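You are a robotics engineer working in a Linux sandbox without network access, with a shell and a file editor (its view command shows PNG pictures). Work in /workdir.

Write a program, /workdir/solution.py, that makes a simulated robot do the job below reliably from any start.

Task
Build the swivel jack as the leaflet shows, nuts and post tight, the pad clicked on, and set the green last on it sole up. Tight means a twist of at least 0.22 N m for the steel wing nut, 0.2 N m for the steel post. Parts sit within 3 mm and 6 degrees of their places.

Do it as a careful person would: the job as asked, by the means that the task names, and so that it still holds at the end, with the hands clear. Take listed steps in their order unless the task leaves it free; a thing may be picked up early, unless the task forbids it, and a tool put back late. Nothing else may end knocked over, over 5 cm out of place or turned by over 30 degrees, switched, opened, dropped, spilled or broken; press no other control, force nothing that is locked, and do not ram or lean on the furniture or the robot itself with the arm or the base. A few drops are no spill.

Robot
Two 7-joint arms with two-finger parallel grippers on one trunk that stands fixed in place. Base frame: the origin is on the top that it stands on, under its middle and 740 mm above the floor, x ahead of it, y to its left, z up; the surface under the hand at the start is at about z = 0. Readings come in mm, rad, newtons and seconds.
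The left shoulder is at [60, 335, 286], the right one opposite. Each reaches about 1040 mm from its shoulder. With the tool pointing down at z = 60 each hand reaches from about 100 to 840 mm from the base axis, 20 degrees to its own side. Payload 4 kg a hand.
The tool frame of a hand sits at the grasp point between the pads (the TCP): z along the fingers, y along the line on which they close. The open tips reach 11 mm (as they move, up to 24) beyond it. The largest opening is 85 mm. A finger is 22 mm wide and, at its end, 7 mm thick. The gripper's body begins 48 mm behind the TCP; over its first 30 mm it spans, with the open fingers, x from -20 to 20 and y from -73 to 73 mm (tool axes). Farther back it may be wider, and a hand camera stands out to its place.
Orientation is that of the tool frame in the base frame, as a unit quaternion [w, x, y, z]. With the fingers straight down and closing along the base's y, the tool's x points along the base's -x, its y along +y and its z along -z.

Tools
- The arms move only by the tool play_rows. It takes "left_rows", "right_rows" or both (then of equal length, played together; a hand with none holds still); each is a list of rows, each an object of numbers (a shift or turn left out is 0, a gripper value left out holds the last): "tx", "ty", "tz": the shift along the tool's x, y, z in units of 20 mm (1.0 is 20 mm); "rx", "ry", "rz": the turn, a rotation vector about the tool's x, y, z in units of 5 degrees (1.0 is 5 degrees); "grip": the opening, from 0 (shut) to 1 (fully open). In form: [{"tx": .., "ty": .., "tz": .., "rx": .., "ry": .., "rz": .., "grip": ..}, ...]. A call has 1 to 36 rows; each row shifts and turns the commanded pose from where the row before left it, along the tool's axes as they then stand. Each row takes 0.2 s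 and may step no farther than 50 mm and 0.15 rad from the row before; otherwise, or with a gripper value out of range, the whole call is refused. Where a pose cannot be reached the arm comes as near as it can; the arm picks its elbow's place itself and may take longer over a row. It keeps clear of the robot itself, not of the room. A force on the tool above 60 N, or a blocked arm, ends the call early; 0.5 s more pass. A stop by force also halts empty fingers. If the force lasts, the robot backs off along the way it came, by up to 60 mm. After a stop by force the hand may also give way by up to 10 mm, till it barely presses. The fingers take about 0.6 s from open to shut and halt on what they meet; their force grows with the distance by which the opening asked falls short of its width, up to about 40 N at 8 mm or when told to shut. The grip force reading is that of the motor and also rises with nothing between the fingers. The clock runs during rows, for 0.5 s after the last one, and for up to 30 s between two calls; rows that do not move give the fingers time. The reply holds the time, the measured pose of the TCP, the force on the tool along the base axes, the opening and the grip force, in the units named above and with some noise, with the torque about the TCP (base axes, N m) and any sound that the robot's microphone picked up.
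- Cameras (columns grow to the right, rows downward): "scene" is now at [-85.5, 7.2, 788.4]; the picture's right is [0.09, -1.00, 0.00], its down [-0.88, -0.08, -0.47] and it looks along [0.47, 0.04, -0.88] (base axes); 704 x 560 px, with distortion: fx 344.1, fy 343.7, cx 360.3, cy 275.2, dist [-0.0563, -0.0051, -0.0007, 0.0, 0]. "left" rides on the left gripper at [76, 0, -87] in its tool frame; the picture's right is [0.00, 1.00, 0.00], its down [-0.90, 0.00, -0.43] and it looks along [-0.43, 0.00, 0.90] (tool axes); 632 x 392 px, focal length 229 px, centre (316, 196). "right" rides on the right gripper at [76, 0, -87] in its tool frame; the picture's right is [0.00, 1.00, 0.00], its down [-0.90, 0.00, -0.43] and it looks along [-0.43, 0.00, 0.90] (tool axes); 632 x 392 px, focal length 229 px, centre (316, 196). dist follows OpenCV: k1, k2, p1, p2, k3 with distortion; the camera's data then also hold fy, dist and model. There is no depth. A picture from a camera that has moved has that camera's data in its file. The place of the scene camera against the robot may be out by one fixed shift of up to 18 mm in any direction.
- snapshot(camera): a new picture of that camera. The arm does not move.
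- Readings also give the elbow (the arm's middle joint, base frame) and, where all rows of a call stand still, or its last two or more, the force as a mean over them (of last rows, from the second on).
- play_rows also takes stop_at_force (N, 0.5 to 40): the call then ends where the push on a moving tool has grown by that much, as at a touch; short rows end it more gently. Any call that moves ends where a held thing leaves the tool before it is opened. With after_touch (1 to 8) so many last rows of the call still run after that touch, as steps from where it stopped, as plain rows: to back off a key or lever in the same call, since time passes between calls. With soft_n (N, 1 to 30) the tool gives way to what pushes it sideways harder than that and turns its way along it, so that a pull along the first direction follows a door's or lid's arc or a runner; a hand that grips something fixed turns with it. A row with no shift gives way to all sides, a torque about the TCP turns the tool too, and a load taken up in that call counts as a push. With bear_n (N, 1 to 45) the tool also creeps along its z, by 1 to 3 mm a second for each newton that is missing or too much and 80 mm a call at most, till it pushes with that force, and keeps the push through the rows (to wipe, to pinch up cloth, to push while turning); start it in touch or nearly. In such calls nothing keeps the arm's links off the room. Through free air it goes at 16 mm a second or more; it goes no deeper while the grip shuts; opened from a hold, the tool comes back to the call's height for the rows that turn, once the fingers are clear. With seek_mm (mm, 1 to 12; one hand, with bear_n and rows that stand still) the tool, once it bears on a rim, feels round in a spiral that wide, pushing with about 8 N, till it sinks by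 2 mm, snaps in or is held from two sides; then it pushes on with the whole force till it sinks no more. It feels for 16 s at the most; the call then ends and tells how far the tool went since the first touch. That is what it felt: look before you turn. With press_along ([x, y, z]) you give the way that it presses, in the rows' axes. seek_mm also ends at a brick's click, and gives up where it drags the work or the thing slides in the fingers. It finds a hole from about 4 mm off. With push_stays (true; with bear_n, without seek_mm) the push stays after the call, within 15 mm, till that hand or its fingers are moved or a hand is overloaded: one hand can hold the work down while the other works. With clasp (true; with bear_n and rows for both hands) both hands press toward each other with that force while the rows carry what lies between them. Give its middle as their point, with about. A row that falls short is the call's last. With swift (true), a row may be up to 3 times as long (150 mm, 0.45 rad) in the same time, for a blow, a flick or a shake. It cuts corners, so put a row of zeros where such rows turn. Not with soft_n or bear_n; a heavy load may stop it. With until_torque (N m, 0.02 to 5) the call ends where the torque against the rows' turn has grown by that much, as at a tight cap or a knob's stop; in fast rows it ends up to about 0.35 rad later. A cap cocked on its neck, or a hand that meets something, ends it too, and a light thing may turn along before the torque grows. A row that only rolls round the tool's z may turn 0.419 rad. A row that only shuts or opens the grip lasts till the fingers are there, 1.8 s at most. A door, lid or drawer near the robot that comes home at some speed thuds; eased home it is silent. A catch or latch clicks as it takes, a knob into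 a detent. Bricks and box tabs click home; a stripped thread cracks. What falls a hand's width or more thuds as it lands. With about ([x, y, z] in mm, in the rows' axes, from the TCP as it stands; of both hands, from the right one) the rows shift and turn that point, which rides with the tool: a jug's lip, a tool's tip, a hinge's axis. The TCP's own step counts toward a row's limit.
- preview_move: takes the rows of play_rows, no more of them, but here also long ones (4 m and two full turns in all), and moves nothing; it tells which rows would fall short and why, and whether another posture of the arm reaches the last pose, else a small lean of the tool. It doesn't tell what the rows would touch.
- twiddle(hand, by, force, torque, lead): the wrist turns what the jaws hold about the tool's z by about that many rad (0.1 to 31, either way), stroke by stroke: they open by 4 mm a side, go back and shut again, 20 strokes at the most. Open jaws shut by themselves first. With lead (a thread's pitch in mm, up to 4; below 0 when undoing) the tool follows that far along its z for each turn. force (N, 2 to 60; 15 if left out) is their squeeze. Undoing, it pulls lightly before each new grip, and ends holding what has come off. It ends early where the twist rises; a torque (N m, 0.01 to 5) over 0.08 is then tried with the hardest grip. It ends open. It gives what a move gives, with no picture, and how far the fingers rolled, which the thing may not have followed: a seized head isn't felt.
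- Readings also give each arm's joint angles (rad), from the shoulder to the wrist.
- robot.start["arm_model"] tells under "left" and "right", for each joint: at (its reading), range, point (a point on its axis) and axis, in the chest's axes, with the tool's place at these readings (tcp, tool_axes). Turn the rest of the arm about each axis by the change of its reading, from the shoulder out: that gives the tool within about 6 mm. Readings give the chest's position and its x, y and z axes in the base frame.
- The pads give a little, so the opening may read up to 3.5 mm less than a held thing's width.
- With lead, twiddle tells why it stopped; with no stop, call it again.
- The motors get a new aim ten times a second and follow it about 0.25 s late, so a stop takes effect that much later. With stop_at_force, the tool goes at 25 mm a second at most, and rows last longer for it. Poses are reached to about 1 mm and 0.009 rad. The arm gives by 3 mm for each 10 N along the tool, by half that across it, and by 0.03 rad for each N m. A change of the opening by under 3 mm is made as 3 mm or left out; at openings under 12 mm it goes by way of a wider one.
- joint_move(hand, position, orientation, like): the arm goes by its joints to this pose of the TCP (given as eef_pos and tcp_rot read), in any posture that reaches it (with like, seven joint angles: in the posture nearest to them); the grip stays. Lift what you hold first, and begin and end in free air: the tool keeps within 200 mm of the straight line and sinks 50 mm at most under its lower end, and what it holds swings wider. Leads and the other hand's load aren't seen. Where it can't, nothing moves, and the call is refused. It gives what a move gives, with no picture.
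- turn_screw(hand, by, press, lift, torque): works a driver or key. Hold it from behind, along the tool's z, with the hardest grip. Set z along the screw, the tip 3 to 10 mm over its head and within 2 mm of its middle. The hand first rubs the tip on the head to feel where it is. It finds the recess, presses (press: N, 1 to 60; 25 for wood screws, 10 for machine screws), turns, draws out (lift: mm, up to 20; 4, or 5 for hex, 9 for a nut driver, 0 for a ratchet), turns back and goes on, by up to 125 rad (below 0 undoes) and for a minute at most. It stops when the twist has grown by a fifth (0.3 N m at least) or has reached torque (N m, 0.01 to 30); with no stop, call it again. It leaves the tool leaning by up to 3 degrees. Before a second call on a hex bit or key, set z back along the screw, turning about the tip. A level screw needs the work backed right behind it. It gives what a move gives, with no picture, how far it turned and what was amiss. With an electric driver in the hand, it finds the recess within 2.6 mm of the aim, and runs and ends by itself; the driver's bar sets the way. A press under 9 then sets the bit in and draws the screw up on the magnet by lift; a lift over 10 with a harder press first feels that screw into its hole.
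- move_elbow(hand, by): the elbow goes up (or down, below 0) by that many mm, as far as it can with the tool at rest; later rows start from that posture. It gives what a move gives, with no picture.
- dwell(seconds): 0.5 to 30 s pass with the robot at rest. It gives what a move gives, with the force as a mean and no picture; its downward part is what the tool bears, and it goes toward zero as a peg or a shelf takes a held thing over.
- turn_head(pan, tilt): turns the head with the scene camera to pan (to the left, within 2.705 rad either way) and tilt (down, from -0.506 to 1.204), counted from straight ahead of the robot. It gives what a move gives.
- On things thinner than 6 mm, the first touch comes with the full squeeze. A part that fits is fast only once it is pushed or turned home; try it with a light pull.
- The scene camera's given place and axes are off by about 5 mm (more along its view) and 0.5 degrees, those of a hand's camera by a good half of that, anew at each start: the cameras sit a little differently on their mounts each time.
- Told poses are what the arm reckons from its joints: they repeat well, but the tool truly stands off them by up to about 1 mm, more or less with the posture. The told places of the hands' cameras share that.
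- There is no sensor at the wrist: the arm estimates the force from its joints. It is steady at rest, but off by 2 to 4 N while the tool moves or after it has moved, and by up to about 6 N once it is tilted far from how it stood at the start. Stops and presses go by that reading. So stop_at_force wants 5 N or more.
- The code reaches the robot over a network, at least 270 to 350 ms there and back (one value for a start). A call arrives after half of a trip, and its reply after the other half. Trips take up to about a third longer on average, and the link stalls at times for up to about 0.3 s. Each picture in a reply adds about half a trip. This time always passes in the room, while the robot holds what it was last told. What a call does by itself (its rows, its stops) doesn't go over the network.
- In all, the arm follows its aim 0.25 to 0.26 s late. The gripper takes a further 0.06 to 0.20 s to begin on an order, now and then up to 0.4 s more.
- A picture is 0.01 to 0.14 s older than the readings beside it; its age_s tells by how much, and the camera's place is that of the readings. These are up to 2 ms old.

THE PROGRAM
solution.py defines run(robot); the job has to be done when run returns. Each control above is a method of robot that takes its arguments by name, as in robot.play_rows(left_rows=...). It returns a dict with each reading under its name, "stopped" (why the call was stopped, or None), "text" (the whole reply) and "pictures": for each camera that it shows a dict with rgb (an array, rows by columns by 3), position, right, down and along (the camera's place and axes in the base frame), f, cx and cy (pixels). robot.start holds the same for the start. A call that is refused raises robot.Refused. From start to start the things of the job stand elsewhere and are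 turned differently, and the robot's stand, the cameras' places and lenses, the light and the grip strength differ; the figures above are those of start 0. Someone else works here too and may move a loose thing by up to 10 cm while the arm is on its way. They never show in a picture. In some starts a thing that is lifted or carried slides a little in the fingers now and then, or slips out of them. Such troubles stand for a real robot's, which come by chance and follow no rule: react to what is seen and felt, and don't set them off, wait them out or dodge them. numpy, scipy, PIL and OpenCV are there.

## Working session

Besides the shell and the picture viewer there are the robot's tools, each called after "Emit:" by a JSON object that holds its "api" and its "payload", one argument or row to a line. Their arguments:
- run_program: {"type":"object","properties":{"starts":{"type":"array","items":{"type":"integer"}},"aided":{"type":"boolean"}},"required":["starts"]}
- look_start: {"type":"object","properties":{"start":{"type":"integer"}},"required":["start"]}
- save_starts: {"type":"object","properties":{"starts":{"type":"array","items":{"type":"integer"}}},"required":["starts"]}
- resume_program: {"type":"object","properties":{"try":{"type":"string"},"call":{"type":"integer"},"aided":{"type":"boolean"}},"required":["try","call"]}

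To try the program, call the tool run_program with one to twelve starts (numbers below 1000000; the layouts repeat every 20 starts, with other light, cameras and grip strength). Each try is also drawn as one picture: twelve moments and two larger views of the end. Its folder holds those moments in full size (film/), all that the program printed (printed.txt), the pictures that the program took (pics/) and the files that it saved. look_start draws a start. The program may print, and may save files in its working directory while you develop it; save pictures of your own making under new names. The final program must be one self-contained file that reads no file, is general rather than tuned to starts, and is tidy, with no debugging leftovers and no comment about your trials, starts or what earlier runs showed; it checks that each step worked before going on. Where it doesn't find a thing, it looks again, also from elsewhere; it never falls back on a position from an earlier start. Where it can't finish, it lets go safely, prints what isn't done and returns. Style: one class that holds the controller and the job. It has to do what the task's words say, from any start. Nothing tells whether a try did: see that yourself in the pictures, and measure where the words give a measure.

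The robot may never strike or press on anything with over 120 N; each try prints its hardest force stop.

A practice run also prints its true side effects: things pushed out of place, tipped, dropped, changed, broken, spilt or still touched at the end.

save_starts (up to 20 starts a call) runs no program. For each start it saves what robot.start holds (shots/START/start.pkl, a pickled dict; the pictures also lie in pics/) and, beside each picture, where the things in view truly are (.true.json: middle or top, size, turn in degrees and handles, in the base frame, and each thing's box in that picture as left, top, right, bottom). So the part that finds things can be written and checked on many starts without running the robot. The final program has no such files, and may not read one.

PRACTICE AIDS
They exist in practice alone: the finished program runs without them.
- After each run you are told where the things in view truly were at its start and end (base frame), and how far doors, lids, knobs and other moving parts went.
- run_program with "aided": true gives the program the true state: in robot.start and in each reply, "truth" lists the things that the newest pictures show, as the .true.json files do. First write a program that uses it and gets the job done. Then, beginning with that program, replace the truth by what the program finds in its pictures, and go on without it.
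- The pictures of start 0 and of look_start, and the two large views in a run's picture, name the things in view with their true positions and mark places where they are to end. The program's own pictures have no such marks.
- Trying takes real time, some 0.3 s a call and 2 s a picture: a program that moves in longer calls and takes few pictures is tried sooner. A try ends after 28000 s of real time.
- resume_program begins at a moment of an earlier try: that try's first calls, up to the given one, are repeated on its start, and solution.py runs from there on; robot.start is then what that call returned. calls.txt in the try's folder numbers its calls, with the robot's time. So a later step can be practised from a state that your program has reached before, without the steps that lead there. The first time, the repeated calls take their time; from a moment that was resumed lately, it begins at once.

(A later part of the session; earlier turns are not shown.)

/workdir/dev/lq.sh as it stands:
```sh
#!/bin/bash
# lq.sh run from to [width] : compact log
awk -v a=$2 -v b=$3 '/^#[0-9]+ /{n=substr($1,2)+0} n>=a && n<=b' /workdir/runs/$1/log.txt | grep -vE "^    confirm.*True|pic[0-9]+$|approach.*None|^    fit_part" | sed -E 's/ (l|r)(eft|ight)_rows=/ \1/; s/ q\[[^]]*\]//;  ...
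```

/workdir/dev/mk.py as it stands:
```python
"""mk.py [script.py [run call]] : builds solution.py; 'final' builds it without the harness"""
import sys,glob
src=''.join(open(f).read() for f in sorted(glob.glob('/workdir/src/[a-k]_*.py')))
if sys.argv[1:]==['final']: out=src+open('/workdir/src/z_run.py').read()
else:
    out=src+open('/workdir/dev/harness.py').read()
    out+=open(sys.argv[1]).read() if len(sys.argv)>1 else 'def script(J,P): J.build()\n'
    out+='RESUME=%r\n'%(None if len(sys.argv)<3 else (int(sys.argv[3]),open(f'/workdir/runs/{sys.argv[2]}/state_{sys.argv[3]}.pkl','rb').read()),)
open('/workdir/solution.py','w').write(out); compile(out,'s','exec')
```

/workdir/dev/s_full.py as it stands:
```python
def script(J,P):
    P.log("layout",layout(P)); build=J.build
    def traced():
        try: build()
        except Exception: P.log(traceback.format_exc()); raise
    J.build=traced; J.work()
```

```bash
cd /workdir; python3 dev/mk.py dev/s_full.py; timeout 550 python3 dev/fake.py /workdir/states/state_1.pkl 1 2>&1 | tail -8 | cut -c1-200
```

```text
    raise RuntimeError(f"the {name} could not be put in its place")
RuntimeError: the spindle foot could not be put in its place
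end 220 cpu 2.785319541
layout 1
missing ['brass pin']
Stopped because the spindle foot could not be put in its place. Not fitted: last, swivel arm, spindle foot, saddle, pad, index pin, bearing ring, spacer, brass pin, collar, sleeve, post, wing nut, was
```

```bash
cd /workdir; cat dev/fake.py | cut -c1-220
```

```text
import sys,os,pickle,glob
os.makedirs('/tmp/fk',exist_ok=True); os.chdir('/tmp/fk')
exec(compile(open('/workdir/solution.py').read(),'/workdir/solution.py','exec'))
class Fake:
    class Refused(Exception): pass
    def __init__(s,n):
        s.start=pickle.load(open(f'/workdir/shots/{n}/start.pkl','rb')); s.r={k:v for k,v in s.start.items() if k!='pictures'}; s.r['text']=''; s.r['stopped']=None
        s.T={h:pose(s.r[h+'_eef_pos'],Rotation.from_quat(np.roll(s.r[h+'_tcp_rot'],-1)).as_matrix()) for h in HANDS}
    def out(s):
        for h in HANDS: s.r[h+'_eef_pos']=s.T[h][:3,3].round(1).tolist(); s.r[h+'_tcp_rot']=np.roll(Rotation.from_matrix(s.T[h][:3,:3]).as_quat(),1).tolist()
        return dict(s.r)
    def play_rows(s,**k):
        for h in HANDS:
            for r in k.get(h+'_rows',()):
                d=np.array([r.get(a,0) for a in ('tx','ty','tz','rx','ry','rz')]); assert np.linalg.norm(d[:3])<=2.5 and (np.linalg.norm(d[3:])<=1.718 or abs(d[5])<4.8 and np.abs(d[3:5]).max()<1e-3),d
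                s.T[h]=s.T[h]@pose(d[:3]*20,d[3:]*5); s.r['time_s']+=.2
                if 'grip' in r: s.r[h+'_gripper_width']=r['grip']*85 or (JJ.held[h].width if JJ.held[h] else s.w)
        s.r['time_s']+=.85; o=s.out(); o['heard']='snap' if k.get('bear_n')==28 else None; o['stopped']='the torque grew' if k.get('until_torque')==.4 else None
        return o
    def preview_move(s,**k): return dict(text='every row is in reach')
    def snapshot(s,camera): return dict(pictures=s.start['pictures'],text='')
    def joint_move(s,hand,position,orientation,like): s.T[hand]=pose(position,Rotation.from_quat(np.roll(orientation,-1)).as_matrix()); return s.out()
    def __getattr__(s,n): return lambda **k: s.out()
fit=lambda shape,T,*a,**k:T
edge_support=lambda *a,**k:.5
def survey(J):
    global JJ; JJ=J; restore(J,pickle.load(open(STATE.replace('N',str(N)),'rb'))); print('missing',J.missing())
_loose=JackBuilder.loose
def loose(J,name,near=None):
    if not any(t.name==name and not t.built for t in J.things):
        c=[t for t in TRUTH(N) if NAMES.get(t["name"])==name]; sh=KINDS[name]; print("adding",name)
        p=c[0]["centre"] if c else (330,-200,0); J.things.append(Record(name=name,shape=sh,T=J.settled(sh,pose(p,LYING if c and c[0]["tilt"]>80 else (0,0,0))@pose(-sh.middle)),score=.3,hand=None,built=False,views=[]))
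    return _loose(J,name,near)
JackBuilder.loose=loose
import json
exec([l for l in open("/workdir/dev/dw.py") if l.startswith("NAMES")][0])
TRUTH=lambda n:[x for f in glob.glob(f"/workdir/shots/{n}/pics/*.true.json") for x in json.load(open(f))["things"]]
JackBuilder.survey=survey; JackBuilder.review=lambda *a:None
_take=JackBuilder.take
def take(J,t,p): J.robot.r.w=p.width; r=_take(J,t,p); J.robot.r.w=WAIST; return r
JackBuilder.take=take
_go=JackBuilder.go
def go(J,hand,goal,then=(),opening=None):
    r=_go(J,hand,goal,then,opening)
    if not r and os.environ.get('DBG'):
        a=J.aimed[hand]; print('NO ROUTE',hand,rv(a),rv(goal),'ends',J.room(hand,a,30),J.room(hand,goal,30),strain_at(hand,goal))
        for h in (0,max(a[2,3],goal[2,3])+70,max(a[2,3],goal[2,3])+180):
            print('  ',round(h),[(round(float(strain_at(hand,T)),1),round(J.room(hand,T,21))) for T in course(hand,a,goal,h,0)])
    return r
JackBuilder.go=go
STATE=sys.argv[1]
JackBuilder.likeness=lambda *a:.5; JackBuilder.holds_fast=lambda *a:True; JackBuilder.twist=lambda *a:.4; JackBuilder.raise_elbow=lambda *a:False; JackBuilder.untwist=lambda *a:False; JackBuilder.refit=lambda J,v,t:setat
for n in map(int,sys.argv[2:]): N=n; print('layout',n); run(Fake(n)); os.system(f'cp log.txt log{n}.txt; grep -E "FAILED|Error|^end|untwist|shun|put_down|nudge|take.*False" log.txt')
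```

```bash
cd /workdir; sed -i 's/^edge_support=lambda \*a,\*\*k:.5/edge_support=lambda *a,**k:.5; colour_match=lambda *a,**k:(.5,np.zeros(2))/' dev/fake.py; timeout 550 python3 dev/fake.py /workdir/states/state_N.pkl 1 4 2>&1 | tail -12 | cut -c1-200
```

```text
end 461 cpu 21.951712402
end 499 cpu 61.467973001
layout 1
missing ['brass pin']
adding brass pin
The jack is built and the last sits on it.
layout 4
missing []
The jack is built and the last sits on it.
```

Emit:
{"api": "run_program", "payload": {
  "starts": [50,51,52,53,54,55,56,57,58,59],
  "aided": true
}}

```text
start 50: the program ran to its end; ended at 1532 s after 748 calls; force stops 0; side effects: none; picture: runs/022_start50/film.png
truly, at the start (base frame, mm): spindle foot middle [431.0, 462.0, 40.0], turned -90.0 degrees; index block middle [248.0, 503.0, 25.0], turned -90.0 degrees; brass bearing ring middle [193.0, -171.0, 16.0], turned -75.0 degrees; swivel arm middle [439.0, 288.0, 63.0], turned -91.0 degrees; black collar middle [325.0, -38.0, 16.0], turned 13.0 degrees; brass last pin middle [438.0, 23.0, 33.0], turned -90.0 degrees; red index pin middle [368.0, 89.0, 21.0], turned 104.0 degrees; long toe sleeve middle [397.0, -90.0, 41.0], turned -79.0 degrees; yellow spacer middle [341.0, -132.0, 17.0], turned -156.0 degrees; yellow spacer middle [112.0, 64.0, 5.0], turned -44.0 degrees; toe saddle middle [397.0, -193.0, 23.0], turned 38.0 degrees; green last middle [441.0, 604.0, 66.0], turned 24.0 degrees; steel wing nut middle [149.0, -28.0, 9.0], turned -108.0 degrees; steel wing nut middle [147.0, -78.0, 9.0], turned 35.0 degrees; steel post middle [251.0, 13.0, 26.0], turned 83.0 degrees; rubber toe pad middle [494.0, -94.0, 12.0], turned 116.0 degrees
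truly, at the end (base frame, mm): spindle foot middle [251.0, 283.0, 52.0], turned -90.0 degrees; steel washer middle [304.0, 284.0, 36.0], turned -90.0 degrees; steel washer middle [198.0, 283.0, 36.0], turned 113.0 degrees; index block middle [252.0, 195.0, 37.0], turned -90.0 degrees; brass bearing ring middle [251.0, 282.0, 46.0], turned -120.0 degrees; swivel arm middle [252.0, 216.0, 101.0], turned -90.0 degrees; black collar middle [251.0, 282.0, 68.0], turned 13.0 degrees; brass last pin middle [252.0, 283.0, 107.0], turned -135.0 degrees; red index pin middle [251.0, 195.0, 60.0], turned -93.0 degrees; long toe sleeve middle [252.0, 144.0, 93.0], turned -49.0 degrees; yellow spacer middle [252.0, 143.0, 127.0], turned -156.0 degrees; green last middle [250.0, 219.0, 154.0], turned -90.0 degrees; steel wing nut middle [304.0, 283.0, 48.0], turned 150.0 degrees; steel wing nut middle [198.0, 283.0, 48.0], turned -9.0 degrees; steel post middle [251.0, 283.0, 86.0], turned 148.0 degrees; far heel margin middle [342.0, -673.0, 186.0], turned to 74.5 degrees (shut 0.0, open 80.0)
truly, parts that move: far heel margin turns from 0 (shut) to 80 (open) degrees: 74.5 at the start, 74.5 to 74.5 on the way, 74.5 at the end
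The jack is built and the last sits on it.

start 51: the program ran to its end; ended at 353 s after 183 calls; force stops 0; side effects: none; picture: runs/022_start51/film.png
truly, at the start (base frame, mm): spindle foot middle [253.0, 408.0, 40.0], turned -90.0 degrees; steel washer middle [273.0, 585.0, 22.0], turned -90.0 degrees; brass bearing ring middle [207.0, -194.0, 16.0], turned 108.0 degrees; swivel arm middle [421.0, 134.0, 63.0], turned 107.0 degrees; black collar middle [252.0, -128.0, 16.0], turned -101.0 degrees; brass last pin middle [438.0, 23.0, 33.0], turned -90.0 degrees; red index pin middle [454.0, -164.0, 21.0], turned -12.0 degrees; long toe sleeve middle [402.0, -6.0, 41.0], turned -30.0 degrees; yellow spacer middle [303.0, -77.0, 17.0], turned 126.0 degrees; yellow spacer middle [169.0, -22.0, 17.0], turned -103.0 degrees; toe saddle middle [439.0, -229.0, 16.0], turned 125.0 degrees; green last middle [475.0, 531.0, 66.0], turned 2.0 degrees; steel wing nut middle [210.0, 35.0, 21.0], turned 135.0 degrees; steel wing nut middle [239.0, -13.0, 21.0], turned 2.0 degrees; steel post middle [146.0, 41.0, 14.0], turned 146.0 degrees; rubber toe pad middle [391.0, -107.0, 18.0], turned -176.0 degrees
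truly, at the end (base frame, mm): spindle foot middle [252.0, 283.0, 52.0], turned -90.0 degrees; steel washer middle [199.0, 283.0, 36.0], turned 114.0 degrees; steel washer middle [242.0, 466.0, 14.0], turned -150.0 degrees; index block middle [251.0, 195.0, 37.0], turned -90.0 degrees; brass bearing ring middle [207.0, -194.0, 16.0], turned 108.0 degrees; swivel arm middle [421.0, 134.0, 63.0], turned 107.0 degrees; black collar middle [252.0, -128.0, 16.0], turned -101.0 degrees; brass last pin middle [438.0, 23.0, 33.0], turned -90.0 degrees; red index pin middle [452.0, -164.0, 21.0], turned -12.0 degrees; long toe sleeve middle [402.0, -6.0, 41.0], turned -30.0 degrees; yellow spacer middle [303.0, -77.0, 17.0], turned 126.0 degrees; yellow spacer middle [169.0, -22.0, 17.0], turned -103.0 degrees; toe saddle middle [439.0, -229.0, 16.0], turned 125.0 degrees; green last middle [475.0, 531.0, 66.0], turned 2.0 degrees; steel wing nut middle [208.0, 37.0, 20.0], turned 135.0 degrees; steel wing nut middle [236.0, -13.0, 20.0], turned 2.0 degrees
Stopped because the washer could not be picked up. Not fitted: last, swivel arm, saddle, pad, index pin, bearing ring, spacer, brass pin, collar, sleeve, post, wing nut, washer.

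start 52: the program ran to its end; ended at 1346 s after 712 calls; force stops 0; side effects: none; picture: runs/022_start52/film.png
truly, at the start (base frame, mm): spindle foot middle [333.0, 550.0, 36.0], turned -87.0 degrees; steel washer middle [273.0, 485.0, 22.0], turned -90.0 degrees; steel washer middle [323.0, 485.0, 22.0], turned -90.0 degrees; index block middle [226.0, 412.0, 25.0], turned -103.0 degrees; brass bearing ring middle [117.0, -191.0, 4.0], turned 8.0 degrees; swivel arm middle [436.0, 112.0, 63.0], turned 82.0 degrees; black collar middle [323.0, -272.0, 16.0], turned -90.0 degrees; brass last pin middle [488.0, -77.0, 33.0], turned -90.0 degrees; red index pin middle [418.0, -236.0, 21.0], turned 46.0 degrees; long toe sleeve middle [474.0, -239.0, 41.0], turned 88.0 degrees; yellow spacer middle [367.0, -122.0, 17.0], turned -76.0 degrees; yellow spacer middle [355.0, -70.0, 17.0], turned 5.0 degrees; toe saddle middle [432.0, -166.0, 23.0], turned -17.0 degrees; green last middle [459.0, 377.0, 66.0], turned -90.0 degrees; steel wing nut middle [282.0, -41.0, 21.0], turned -172.0 degrees; steel wing nut middle [165.0, -4.0, 9.0], turned 125.0 degrees
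truly, at the end (base frame, mm): spindle foot middle [301.0, 183.0, 52.0], turned -90.0 degrees; steel washer middle [354.0, 183.0, 36.0], turned -91.0 degrees; steel washer middle [247.0, 183.0, 36.0], turned -89.0 degrees; index block middle [301.0, 95.0, 37.0], turned 90.0 degrees; brass bearing ring middle [301.0, 183.0, 46.0], turned 7.0 degrees; swivel arm middle [301.0, 115.0, 101.0], turned -90.0 degrees; black collar middle [300.0, 182.0, 68.0], turned -90.0 degrees; brass last pin middle [300.0, 182.0, 107.0], turned -90.0 degrees; red index pin middle [301.0, 94.0, 60.0], turned 34.0 degrees; long toe sleeve middle [301.0, 43.0, 93.0], turned 88.0 degrees; green last middle [300.0, 117.0, 154.0], turned -90.0 degrees; steel wing nut middle [248.0, 183.0, 48.0], turned -120.0 degrees; steel wing nut middle [354.0, 183.0, 48.0], turned -137.0 degrees; steel post middle [301.0, 183.0, 86.0], turned -69.0 degrees; near heel margin middle [333.0, -773.0, 186.0], turned to 77.1 degrees (shut 0.0, open 80.0); far heel margin middle [392.0, -773.0, 186.0], turned to 74.5 degrees (shut 0.0, open 80.0)
truly, parts that move: near heel margin turns from 0 (shut) to 80 (open) degrees: 77.1 at the start, 77.1 to 77.1 on the way, 77.1 at the end; far heel margin turns from 0 (shut) to 80 (open) degrees: 74.5 at the start, 74.5 to 74.5 on the way, 74.5 at the end
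The jack is built and the last sits on it.

start 53: the program ran to its end; ended at 1604 s after 869 calls; force stops 0; side effects: none; picture: runs/022_start53/film.png
truly, at the start (base frame, mm): spindle foot middle [303.0, 308.0, 40.0], turned -90.0 degrees; steel washer middle [273.0, 485.0, 22.0], turned -90.0 degrees; steel washer middle [323.0, 485.0, 22.0], turned -90.0 degrees; index block middle [298.0, 403.0, 25.0], turned -90.0 degrees; brass bearing ring middle [91.0, -181.0, 4.0], turned -179.0 degrees; swivel arm middle [448.0, 115.0, 63.0], turned -90.0 degrees; black collar middle [362.0, -181.0, 16.0], turned 13.0 degrees; brass last pin middle [488.0, -77.0, 33.0], turned -90.0 degrees; red index pin middle [494.0, 200.0, 21.0], turned -3.0 degrees; long toe sleeve middle [452.0, -244.0, 41.0], turned -137.0 degrees; yellow spacer middle [161.0, -38.0, 5.0], turned -74.0 degrees; yellow spacer middle [291.0, -163.0, 17.0], turned -26.0 degrees; toe saddle middle [403.0, -272.0, 23.0], turned -90.0 degrees; green last middle [478.0, 417.0, 66.0], turned -94.0 degrees; steel wing nut middle [229.0, -131.0, 21.0], turned -98.0 degrees; steel wing nut middle [180.0, -100.0, 9.0], turned -99.0 degrees
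truly, at the end (base frame, mm): spindle foot middle [304.0, 201.0, 52.0], turned -91.0 degrees; steel washer middle [357.0, 201.0, 36.0], turned -92.0 degrees; steel washer middle [252.0, 204.0, 36.0], turned -91.0 degrees; index block middle [302.0, 114.0, 37.0], turned -91.0 degrees; brass bearing ring middle [304.0, 201.0, 46.0], turned 120.0 degrees; swivel arm middle [303.0, 134.0, 101.0], turned -91.0 degrees; black collar middle [304.0, 202.0, 68.0], turned 12.0 degrees; brass last pin middle [304.0, 202.0, 107.0], turned -92.0 degrees; red index pin middle [302.0, 113.0, 60.0], turned 53.0 degrees; long toe sleeve middle [301.0, 62.0, 93.0], turned -137.0 degrees; green last middle [302.0, 136.0, 154.0], turned -92.0 degrees; steel wing nut middle [357.0, 201.0, 48.0], turned -143.0 degrees; steel wing nut middle [252.0, 203.0, 48.0], turned 115.0 degrees; steel post middle [304.0, 201.0, 86.0], turned -99.0 degrees; near heel margin middle [334.0, -773.0, 186.0], turned to 77.1 degrees (shut 0.0, open 80.0); far heel margin middle [392.0, -773.0, 186.0], turned to 74.5 degrees (shut 0.0, open 80.0)
truly, parts that move: near heel margin turns from 0 (shut) to 80 (open) degrees: 77.1 at the start, 77.1 to 77.1 on the way, 77.1 at the end; far heel margin turns from 0 (shut) to 80 (open) degrees: 74.5 at the start, 74.5 to 74.5 on the way, 74.5 at the end
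The jack is built and the last sits on it.

start 54: the program ran to its end; ended at 1420 s after 707 calls; force stops 0; side effects: none; picture: runs/022_start54/film.png
truly, at the start (base frame, mm): spindle foot middle [253.0, 358.0, 40.0], turned -90.0 degrees; steel washer middle [273.0, 535.0, 22.0], turned -90.0 degrees; index block middle [366.0, 597.0, 22.0], turned 124.0 degrees; brass bearing ring middle [40.0, -178.0, 4.0], turned 83.0 degrees; swivel arm middle [398.0, 165.0, 63.0], turned -90.0 degrees; black collar middle [289.0, -145.0, 16.0], turned -154.0 degrees; brass last pin middle [438.0, -27.0, 33.0], turned -90.0 degrees; red index pin middle [432.0, 35.0, 21.0], turned 105.0 degrees; long toe sleeve middle [389.0, -100.0, 41.0], turned 8.0 degrees; yellow spacer middle [114.0, -121.0, 5.0], turned 102.0 degrees; yellow spacer middle [184.0, -98.0, 17.0], turned -158.0 degrees; toe saddle middle [422.0, -197.0, 23.0], turned -155.0 degrees; green last middle [417.0, 402.0, 66.0], turned 85.0 degrees; steel wing nut middle [127.0, 77.0, 9.0], turned 72.0 degrees; steel wing nut middle [149.0, 0.0, 9.0], turned -102.0 degrees; steel post middle [268.0, 6.0, 26.0], turned 115.0 degrees
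truly, at the end (base frame, mm): spindle foot middle [251.0, 233.0, 52.0], turned -90.0 degrees; steel washer middle [303.0, 233.0, 36.0], turned -90.0 degrees; steel washer middle [198.0, 233.0, 36.0], turned -90.0 degrees; index block middle [251.0, 145.0, 37.0], turned 90.0 degrees; brass bearing ring middle [252.0, 233.0, 46.0], turned 83.0 degrees; swivel arm middle [252.0, 165.0, 101.0], turned -90.0 degrees; black collar middle [251.0, 233.0, 68.0], turned -153.0 degrees; brass last pin middle [251.0, 233.0, 107.0], turned -90.0 degrees; red index pin middle [251.0, 144.0, 60.0], turned 76.0 degrees; long toe sleeve middle [252.0, 93.0, 93.0], turned 8.0 degrees; green last middle [251.0, 168.0, 154.0], turned -90.0 degrees; steel wing nut middle [198.0, 233.0, 48.0], turned -125.0 degrees; steel wing nut middle [304.0, 233.0, 48.0], turned -139.0 degrees; steel post middle [251.0, 233.0, 86.0], turned 147.0 degrees; far heel margin middle [342.0, -723.0, 186.0], turned to 74.5 degrees (shut 0.0, open 80.0); near heel margin middle [283.0, -723.0, 186.0], turned to 77.1 degrees (shut 0.0, open 80.0)
truly, parts that move: far heel margin turns from 0 (shut) to 80 (open) degrees: 74.5 at the start, 74.5 to 74.5 on the way, 74.5 at the end; near heel margin turns from 0 (shut) to 80 (open) degrees: 77.1 at the start, 77.1 to 77.1 on the way, 77.1 at the end
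The jack is built and the last sits on it.

start 55: the program ran to its end; ended at 1458 s after 729 calls; force stops 0; side effects: none; picture: runs/022_start55/film.png
truly, at the start (base frame, mm): spindle foot middle [303.0, 308.0, 40.0], turned -90.0 degrees; steel washer middle [273.0, 485.0, 22.0], turned -90.0 degrees; steel washer middle [323.0, 485.0, 22.0], turned -90.0 degrees; index block middle [298.0, 403.0, 25.0], turned -90.0 degrees; brass bearing ring middle [240.0, -284.0, 16.0], turned -56.0 degrees; swivel arm middle [448.0, 115.0, 63.0], turned -90.0 degrees; black collar middle [332.0, -261.0, 16.0], turned -128.0 degrees; brass last pin middle [488.0, -77.0, 33.0], turned -90.0 degrees; red index pin middle [455.0, -158.0, 21.0], turned -94.0 degrees; long toe sleeve middle [452.0, -277.0, 41.0], turned -140.0 degrees; yellow spacer middle [139.0, -165.0, 5.0], turned 163.0 degrees; yellow spacer middle [329.0, -76.0, 17.0], turned 67.0 degrees; toe saddle middle [514.0, -241.0, 23.0], turned 95.0 degrees; green last middle [460.0, 497.0, 66.0], turned 80.0 degrees; steel wing nut middle [224.0, -175.0, 20.0], turned 74.0 degrees; steel wing nut middle [328.0, -193.0, 20.0], turned -96.0 degrees
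truly, at the end (base frame, mm): spindle foot middle [301.0, 183.0, 52.0], turned -90.0 degrees; steel washer middle [353.0, 183.0, 36.0], turned -89.0 degrees; steel washer middle [248.0, 183.0, 36.0], turned -89.0 degrees; index block middle [301.0, 95.0, 37.0], turned -90.0 degrees; brass bearing ring middle [301.0, 182.0, 46.0], turned -59.0 degrees; swivel arm middle [301.0, 115.0, 101.0], turned -90.0 degrees; black collar middle [300.0, 182.0, 68.0], turned -127.0 degrees; brass last pin middle [301.0, 183.0, 107.0], turned -90.0 degrees; red index pin middle [301.0, 95.0, 60.0], turned -172.0 degrees; long toe sleeve middle [301.0, 43.0, 93.0], turned -140.0 degrees; yellow spacer middle [301.0, 42.0, 137.0], turned 163.0 degrees; yellow spacer middle [300.0, 43.0, 127.0], turned 66.0 degrees; green last middle [300.0, 118.0, 154.0], turned -90.0 degrees; steel wing nut middle [354.0, 183.0, 48.0], turned -135.0 degrees; steel wing nut middle [248.0, 183.0, 48.0], turned -64.0 degrees; steel post middle [301.0, 183.0, 86.0], turned 86.0 degrees
The jack is built and the last sits on it.

start 56: the program ran to its end; ended at 1481 s after 753 calls; force stops 0; side effects: none; picture: runs/022_start56/film.png
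truly, at the start (base frame, mm): spindle foot middle [303.0, 208.0, 40.0], turned -90.0 degrees; steel washer middle [273.0, 385.0, 22.0], turned -90.0 degrees; steel washer middle [323.0, 385.0, 22.0], turned -90.0 degrees; index block middle [240.0, 304.0, 25.0], turned 104.0 degrees; brass bearing ring middle [254.0, -392.0, 16.0], turned -118.0 degrees; swivel arm middle [477.0, -42.0, 63.0], turned -89.0 degrees; black collar middle [268.0, -216.0, 16.0], turned 106.0 degrees; brass last pin middle [488.0, -177.0, 33.0], turned -90.0 degrees; red index pin middle [420.0, -76.0, 21.0], turned -60.0 degrees; long toe sleeve middle [522.0, -271.0, 41.0], turned 90.0 degrees; yellow spacer middle [256.0, -159.0, 17.0], turned -165.0 degrees; yellow spacer middle [42.0, -96.0, 5.0], turned -56.0 degrees; toe saddle middle [462.0, -342.0, 23.0], turned 18.0 degrees; green last middle [477.0, 383.0, 66.0], turned 66.0 degrees; steel wing nut middle [185.0, -146.0, 9.0], turned -128.0 degrees; steel wing nut middle [339.0, -271.0, 21.0], turned 10.0 degrees
truly, at the end (base frame, mm): spindle foot middle [301.0, 83.0, 52.0], turned -90.0 degrees; steel washer middle [354.0, 83.0, 36.0], turned -90.0 degrees; steel washer middle [248.0, 83.0, 36.0], turned -94.0 degrees; index block middle [301.0, -6.0, 37.0], turned 90.0 degrees; brass bearing ring middle [301.0, 84.0, 46.0], turned -116.0 degrees; swivel arm middle [302.0, 16.0, 101.0], turned -89.0 degrees; black collar middle [301.0, 84.0, 68.0], turned 102.0 degrees; brass last pin middle [301.0, 83.0, 107.0], turned -88.0 degrees; red index pin middle [301.0, -5.0, 60.0], turned -35.0 degrees; long toe sleeve middle [303.0, -56.0, 93.0], turned 112.0 degrees; yellow spacer middle [303.0, -57.0, 137.0], turned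 -141.0 degrees; yellow spacer middle [302.0, -56.0, 127.0], turned -56.0 degrees; green last middle [301.0, 17.0, 154.0], turned -90.0 degrees; steel wing nut middle [248.0, 83.0, 48.0], turned -134.0 degrees; steel wing nut middle [354.0, 83.0, 48.0], turned 42.0 degrees; steel post middle [301.0, 83.0, 86.0], turned 35.0 degrees
The jack is built and the last sits on it.

start 57: the program ran to its end; ended at 208 s after 113 calls; force stops 0; side effects: none; picture: runs/022_start57/film.png
truly, at the start (base frame, mm): spindle foot middle [303.0, 358.0, 40.0], turned -90.0 degrees; steel washer middle [273.0, 535.0, 22.0], turned -90.0 degrees; steel washer middle [323.0, 535.0, 22.0], turned -90.0 degrees; index block middle [203.0, 487.0, 22.0], turned -43.0 degrees; brass bearing ring middle [91.0, -185.0, 4.0], turned 41.0 degrees; swivel arm middle [448.0, 165.0, 63.0], turned -90.0 degrees; black collar middle [338.0, -87.0, 16.0], turned 33.0 degrees; brass last pin middle [488.0, -27.0, 33.0], turned -90.0 degrees; red index pin middle [442.0, 0.0, 21.0], turned -105.0 degrees; long toe sleeve middle [400.0, 83.0, 41.0], turned -77.0 degrees; yellow spacer middle [187.0, -15.0, 5.0], turned -63.0 degrees; yellow spacer middle [125.0, -38.0, 5.0], turned 117.0 degrees; toe saddle middle [409.0, -163.0, 23.0], turned -134.0 degrees; green last middle [559.0, 498.0, 63.0], turned -46.0 degrees; steel wing nut middle [199.0, 84.0, 9.0], turned 69.0 degrees; steel wing nut middle [272.0, -75.0, 21.0], turned 156.0 degrees
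truly, at the end (base frame, mm): spindle foot middle [303.0, 358.0, 40.0], turned -90.0 degrees; steel washer middle [273.0, 535.0, 22.0], turned -90.0 degrees; steel washer middle [323.0, 535.0, 22.0], turned -90.0 degrees; index block middle [203.0, 487.0, 22.0], turned -43.0 degrees; brass bearing ring middle [91.0, -185.0, 4.0], turned 41.0 degrees; swivel arm middle [448.0, 165.0, 63.0], turned -90.0 degrees; black collar middle [338.0, -87.0, 16.0], turned 33.0 degrees; brass last pin middle [488.0, -27.0, 33.0], turned -90.0 degrees; red index pin middle [442.0, 0.0, 21.0], turned -105.0 degrees; long toe sleeve middle [400.0, 83.0, 41.0], turned -77.0 degrees; yellow spacer middle [187.0, -15.0, 5.0], turned -63.0 degrees; yellow spacer middle [125.0, -38.0, 5.0], turned 117.0 degrees; toe saddle middle [409.0, -163.0, 23.0], turned -134.0 degrees; green last middle [559.0, 498.0, 63.0], turned -46.0 degrees; steel wing nut middle [199.0, 84.0, 9.0], turned 69.0 degrees; steel wing nut middle [272.0, -75.0, 21.0], turned 156.0 degrees
Stopped because the last was not found. Not fitted: last, swivel arm, spindle foot, saddle, pad, index pin, bearing ring, spacer, brass pin, index block, collar, sleeve, post, wing nut, washer.

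start 58: the program ran to its end; ended at 1404 s after 694 calls; force stops 0; side effects: none; picture: runs/022_start58/film.png
truly, at the start (base frame, mm): spindle foot middle [303.0, 308.0, 40.0], turned -90.0 degrees; steel washer middle [273.0, 485.0, 22.0], turned -90.0 degrees; steel washer middle [323.0, 485.0, 22.0], turned -90.0 degrees; index block middle [347.0, 426.0, 25.0], turned -91.0 degrees; brass bearing ring middle [239.0, -245.0, 16.0], turned -56.0 degrees; swivel arm middle [450.0, 139.0, 63.0], turned 125.0 degrees; black collar middle [322.0, -163.0, 16.0], turned -81.0 degrees; brass last pin middle [488.0, -77.0, 33.0], turned -90.0 degrees; red index pin middle [457.0, -158.0, 21.0], turned -94.0 degrees; long toe sleeve middle [445.0, -196.0, 41.0], turned 93.0 degrees; yellow spacer middle [146.0, -162.0, 5.0], turned -150.0 degrees; yellow spacer middle [174.0, 33.0, 5.0], turned -141.0 degrees; toe saddle middle [491.0, -238.0, 23.0], turned -174.0 degrees; green last middle [459.0, 378.0, 66.0], turned -90.0 degrees; steel wing nut middle [198.0, -66.0, 9.0], turned 91.0 degrees; steel wing nut middle [384.0, -257.0, 20.0], turned 98.0 degrees
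truly, at the end (base frame, mm): spindle foot middle [301.0, 184.0, 52.0], turned -90.0 degrees; steel washer middle [354.0, 183.0, 36.0], turned -91.0 degrees; steel washer middle [248.0, 184.0, 36.0], turned -89.0 degrees; index block middle [301.0, 95.0, 37.0], turned 90.0 degrees; brass bearing ring middle [301.0, 184.0, 46.0], turned -57.0 degrees; swivel arm middle [301.0, 116.0, 101.0], turned -90.0 degrees; black collar middle [301.0, 184.0, 68.0], turned -79.0 degrees; brass last pin middle [301.0, 184.0, 107.0], turned -89.0 degrees; red index pin middle [301.0, 96.0, 60.0], turned -121.0 degrees; long toe sleeve middle [300.0, 44.0, 93.0], turned 93.0 degrees; yellow spacer middle [300.0, 44.0, 127.0], turned -150.0 degrees; yellow spacer middle [301.0, 44.0, 137.0], turned -140.0 degrees; toe saddle middle [300.0, 44.0, 153.0], turned -174.0 degrees; green last middle [300.0, 120.0, 154.0], turned -90.0 degrees; steel wing nut middle [354.0, 183.0, 48.0], turned 136.0 degrees; steel wing nut middle [248.0, 184.0, 48.0], turned 102.0 degrees
The jack is built and the last sits on it.

start 59: the program ran to its end; ended at 1525 s after 752 calls; force stops 3, the hardest at 82 N; side effects: none; picture: runs/022_start59/film.png
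truly, at the start (base frame, mm): spindle foot middle [253.0, 358.0, 40.0], turned -90.0 degrees; steel washer middle [223.0, 535.0, 22.0], turned -90.0 degrees; steel washer middle [273.0, 535.0, 22.0], turned -90.0 degrees; index block middle [248.0, 453.0, 25.0], turned -90.0 degrees; brass bearing ring middle [216.0, -245.0, 16.0], turned 92.0 degrees; swivel arm middle [398.0, 165.0, 63.0], turned -90.0 degrees; black collar middle [285.0, -242.0, 16.0], turned -162.0 degrees; brass last pin middle [438.0, -27.0, 33.0], turned -90.0 degrees; red index pin middle [414.0, -125.0, 21.0], turned 36.0 degrees; long toe sleeve middle [377.0, -55.0, 41.0], turned 134.0 degrees; yellow spacer middle [193.0, -111.0, 17.0], turned -65.0 degrees; yellow spacer middle [338.0, -151.0, 17.0], turned 94.0 degrees; toe saddle middle [435.0, -222.0, 23.0], turned 166.0 degrees; green last middle [377.0, 428.0, 66.0], turned 91.0 degrees; steel wing nut middle [151.0, 44.0, 9.0], turned -69.0 degrees; steel wing nut middle [130.0, -6.0, 9.0], turned -177.0 degrees
truly, at the end (base frame, mm): spindle foot middle [344.0, 60.0, 52.0], turned -130.0 degrees; index block middle [287.0, -8.0, 37.0], turned -129.0 degrees; swivel arm middle [301.0, 8.0, 101.0], turned -129.0 degrees; black collar middle [344.0, 60.0, 68.0], turned -159.0 degrees; brass last pin middle [445.0, -25.0, 33.0], turned -90.0 degrees; red index pin middle [288.0, -8.0, 60.0], turned 85.0 degrees; long toe sleeve middle [390.0, -81.0, 41.0], turned 134.0 degrees; yellow spacer middle [82.0, -148.0, 5.0], turned -35.0 degrees; yellow spacer middle [346.0, -150.0, 17.0], turned 95.0 degrees; toe saddle middle [443.0, -220.0, 23.0], turned 166.0 degrees; green last middle [380.0, 430.0, 66.0], turned 91.0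 degrees; steel wing nut middle [303.0, 94.0, 48.0], turned 18.0 degrees; steel wing nut middle [385.0, 26.0, 48.0], turned 16.0 degrees; steel post middle [344.0, 60.0, 89.0], turned 113.0 degrees; rubber toe pad middle [492.0, -96.0, 15.0], turned 103.0 degrees; far heel margin middle [342.0, -723.0, 186.0], turned to 74.5 degrees (shut 0.0, open 80.0)
truly, parts that move: far heel margin turns from 0 (shut) to 80 (open) degrees: 74.5 at the start, 74.5 to 74.5 on the way, 74.5 at the end
Stopped because the post was not found. Not fitted: last, saddle, pad, spacer, brass pin, sleeve, post.
```

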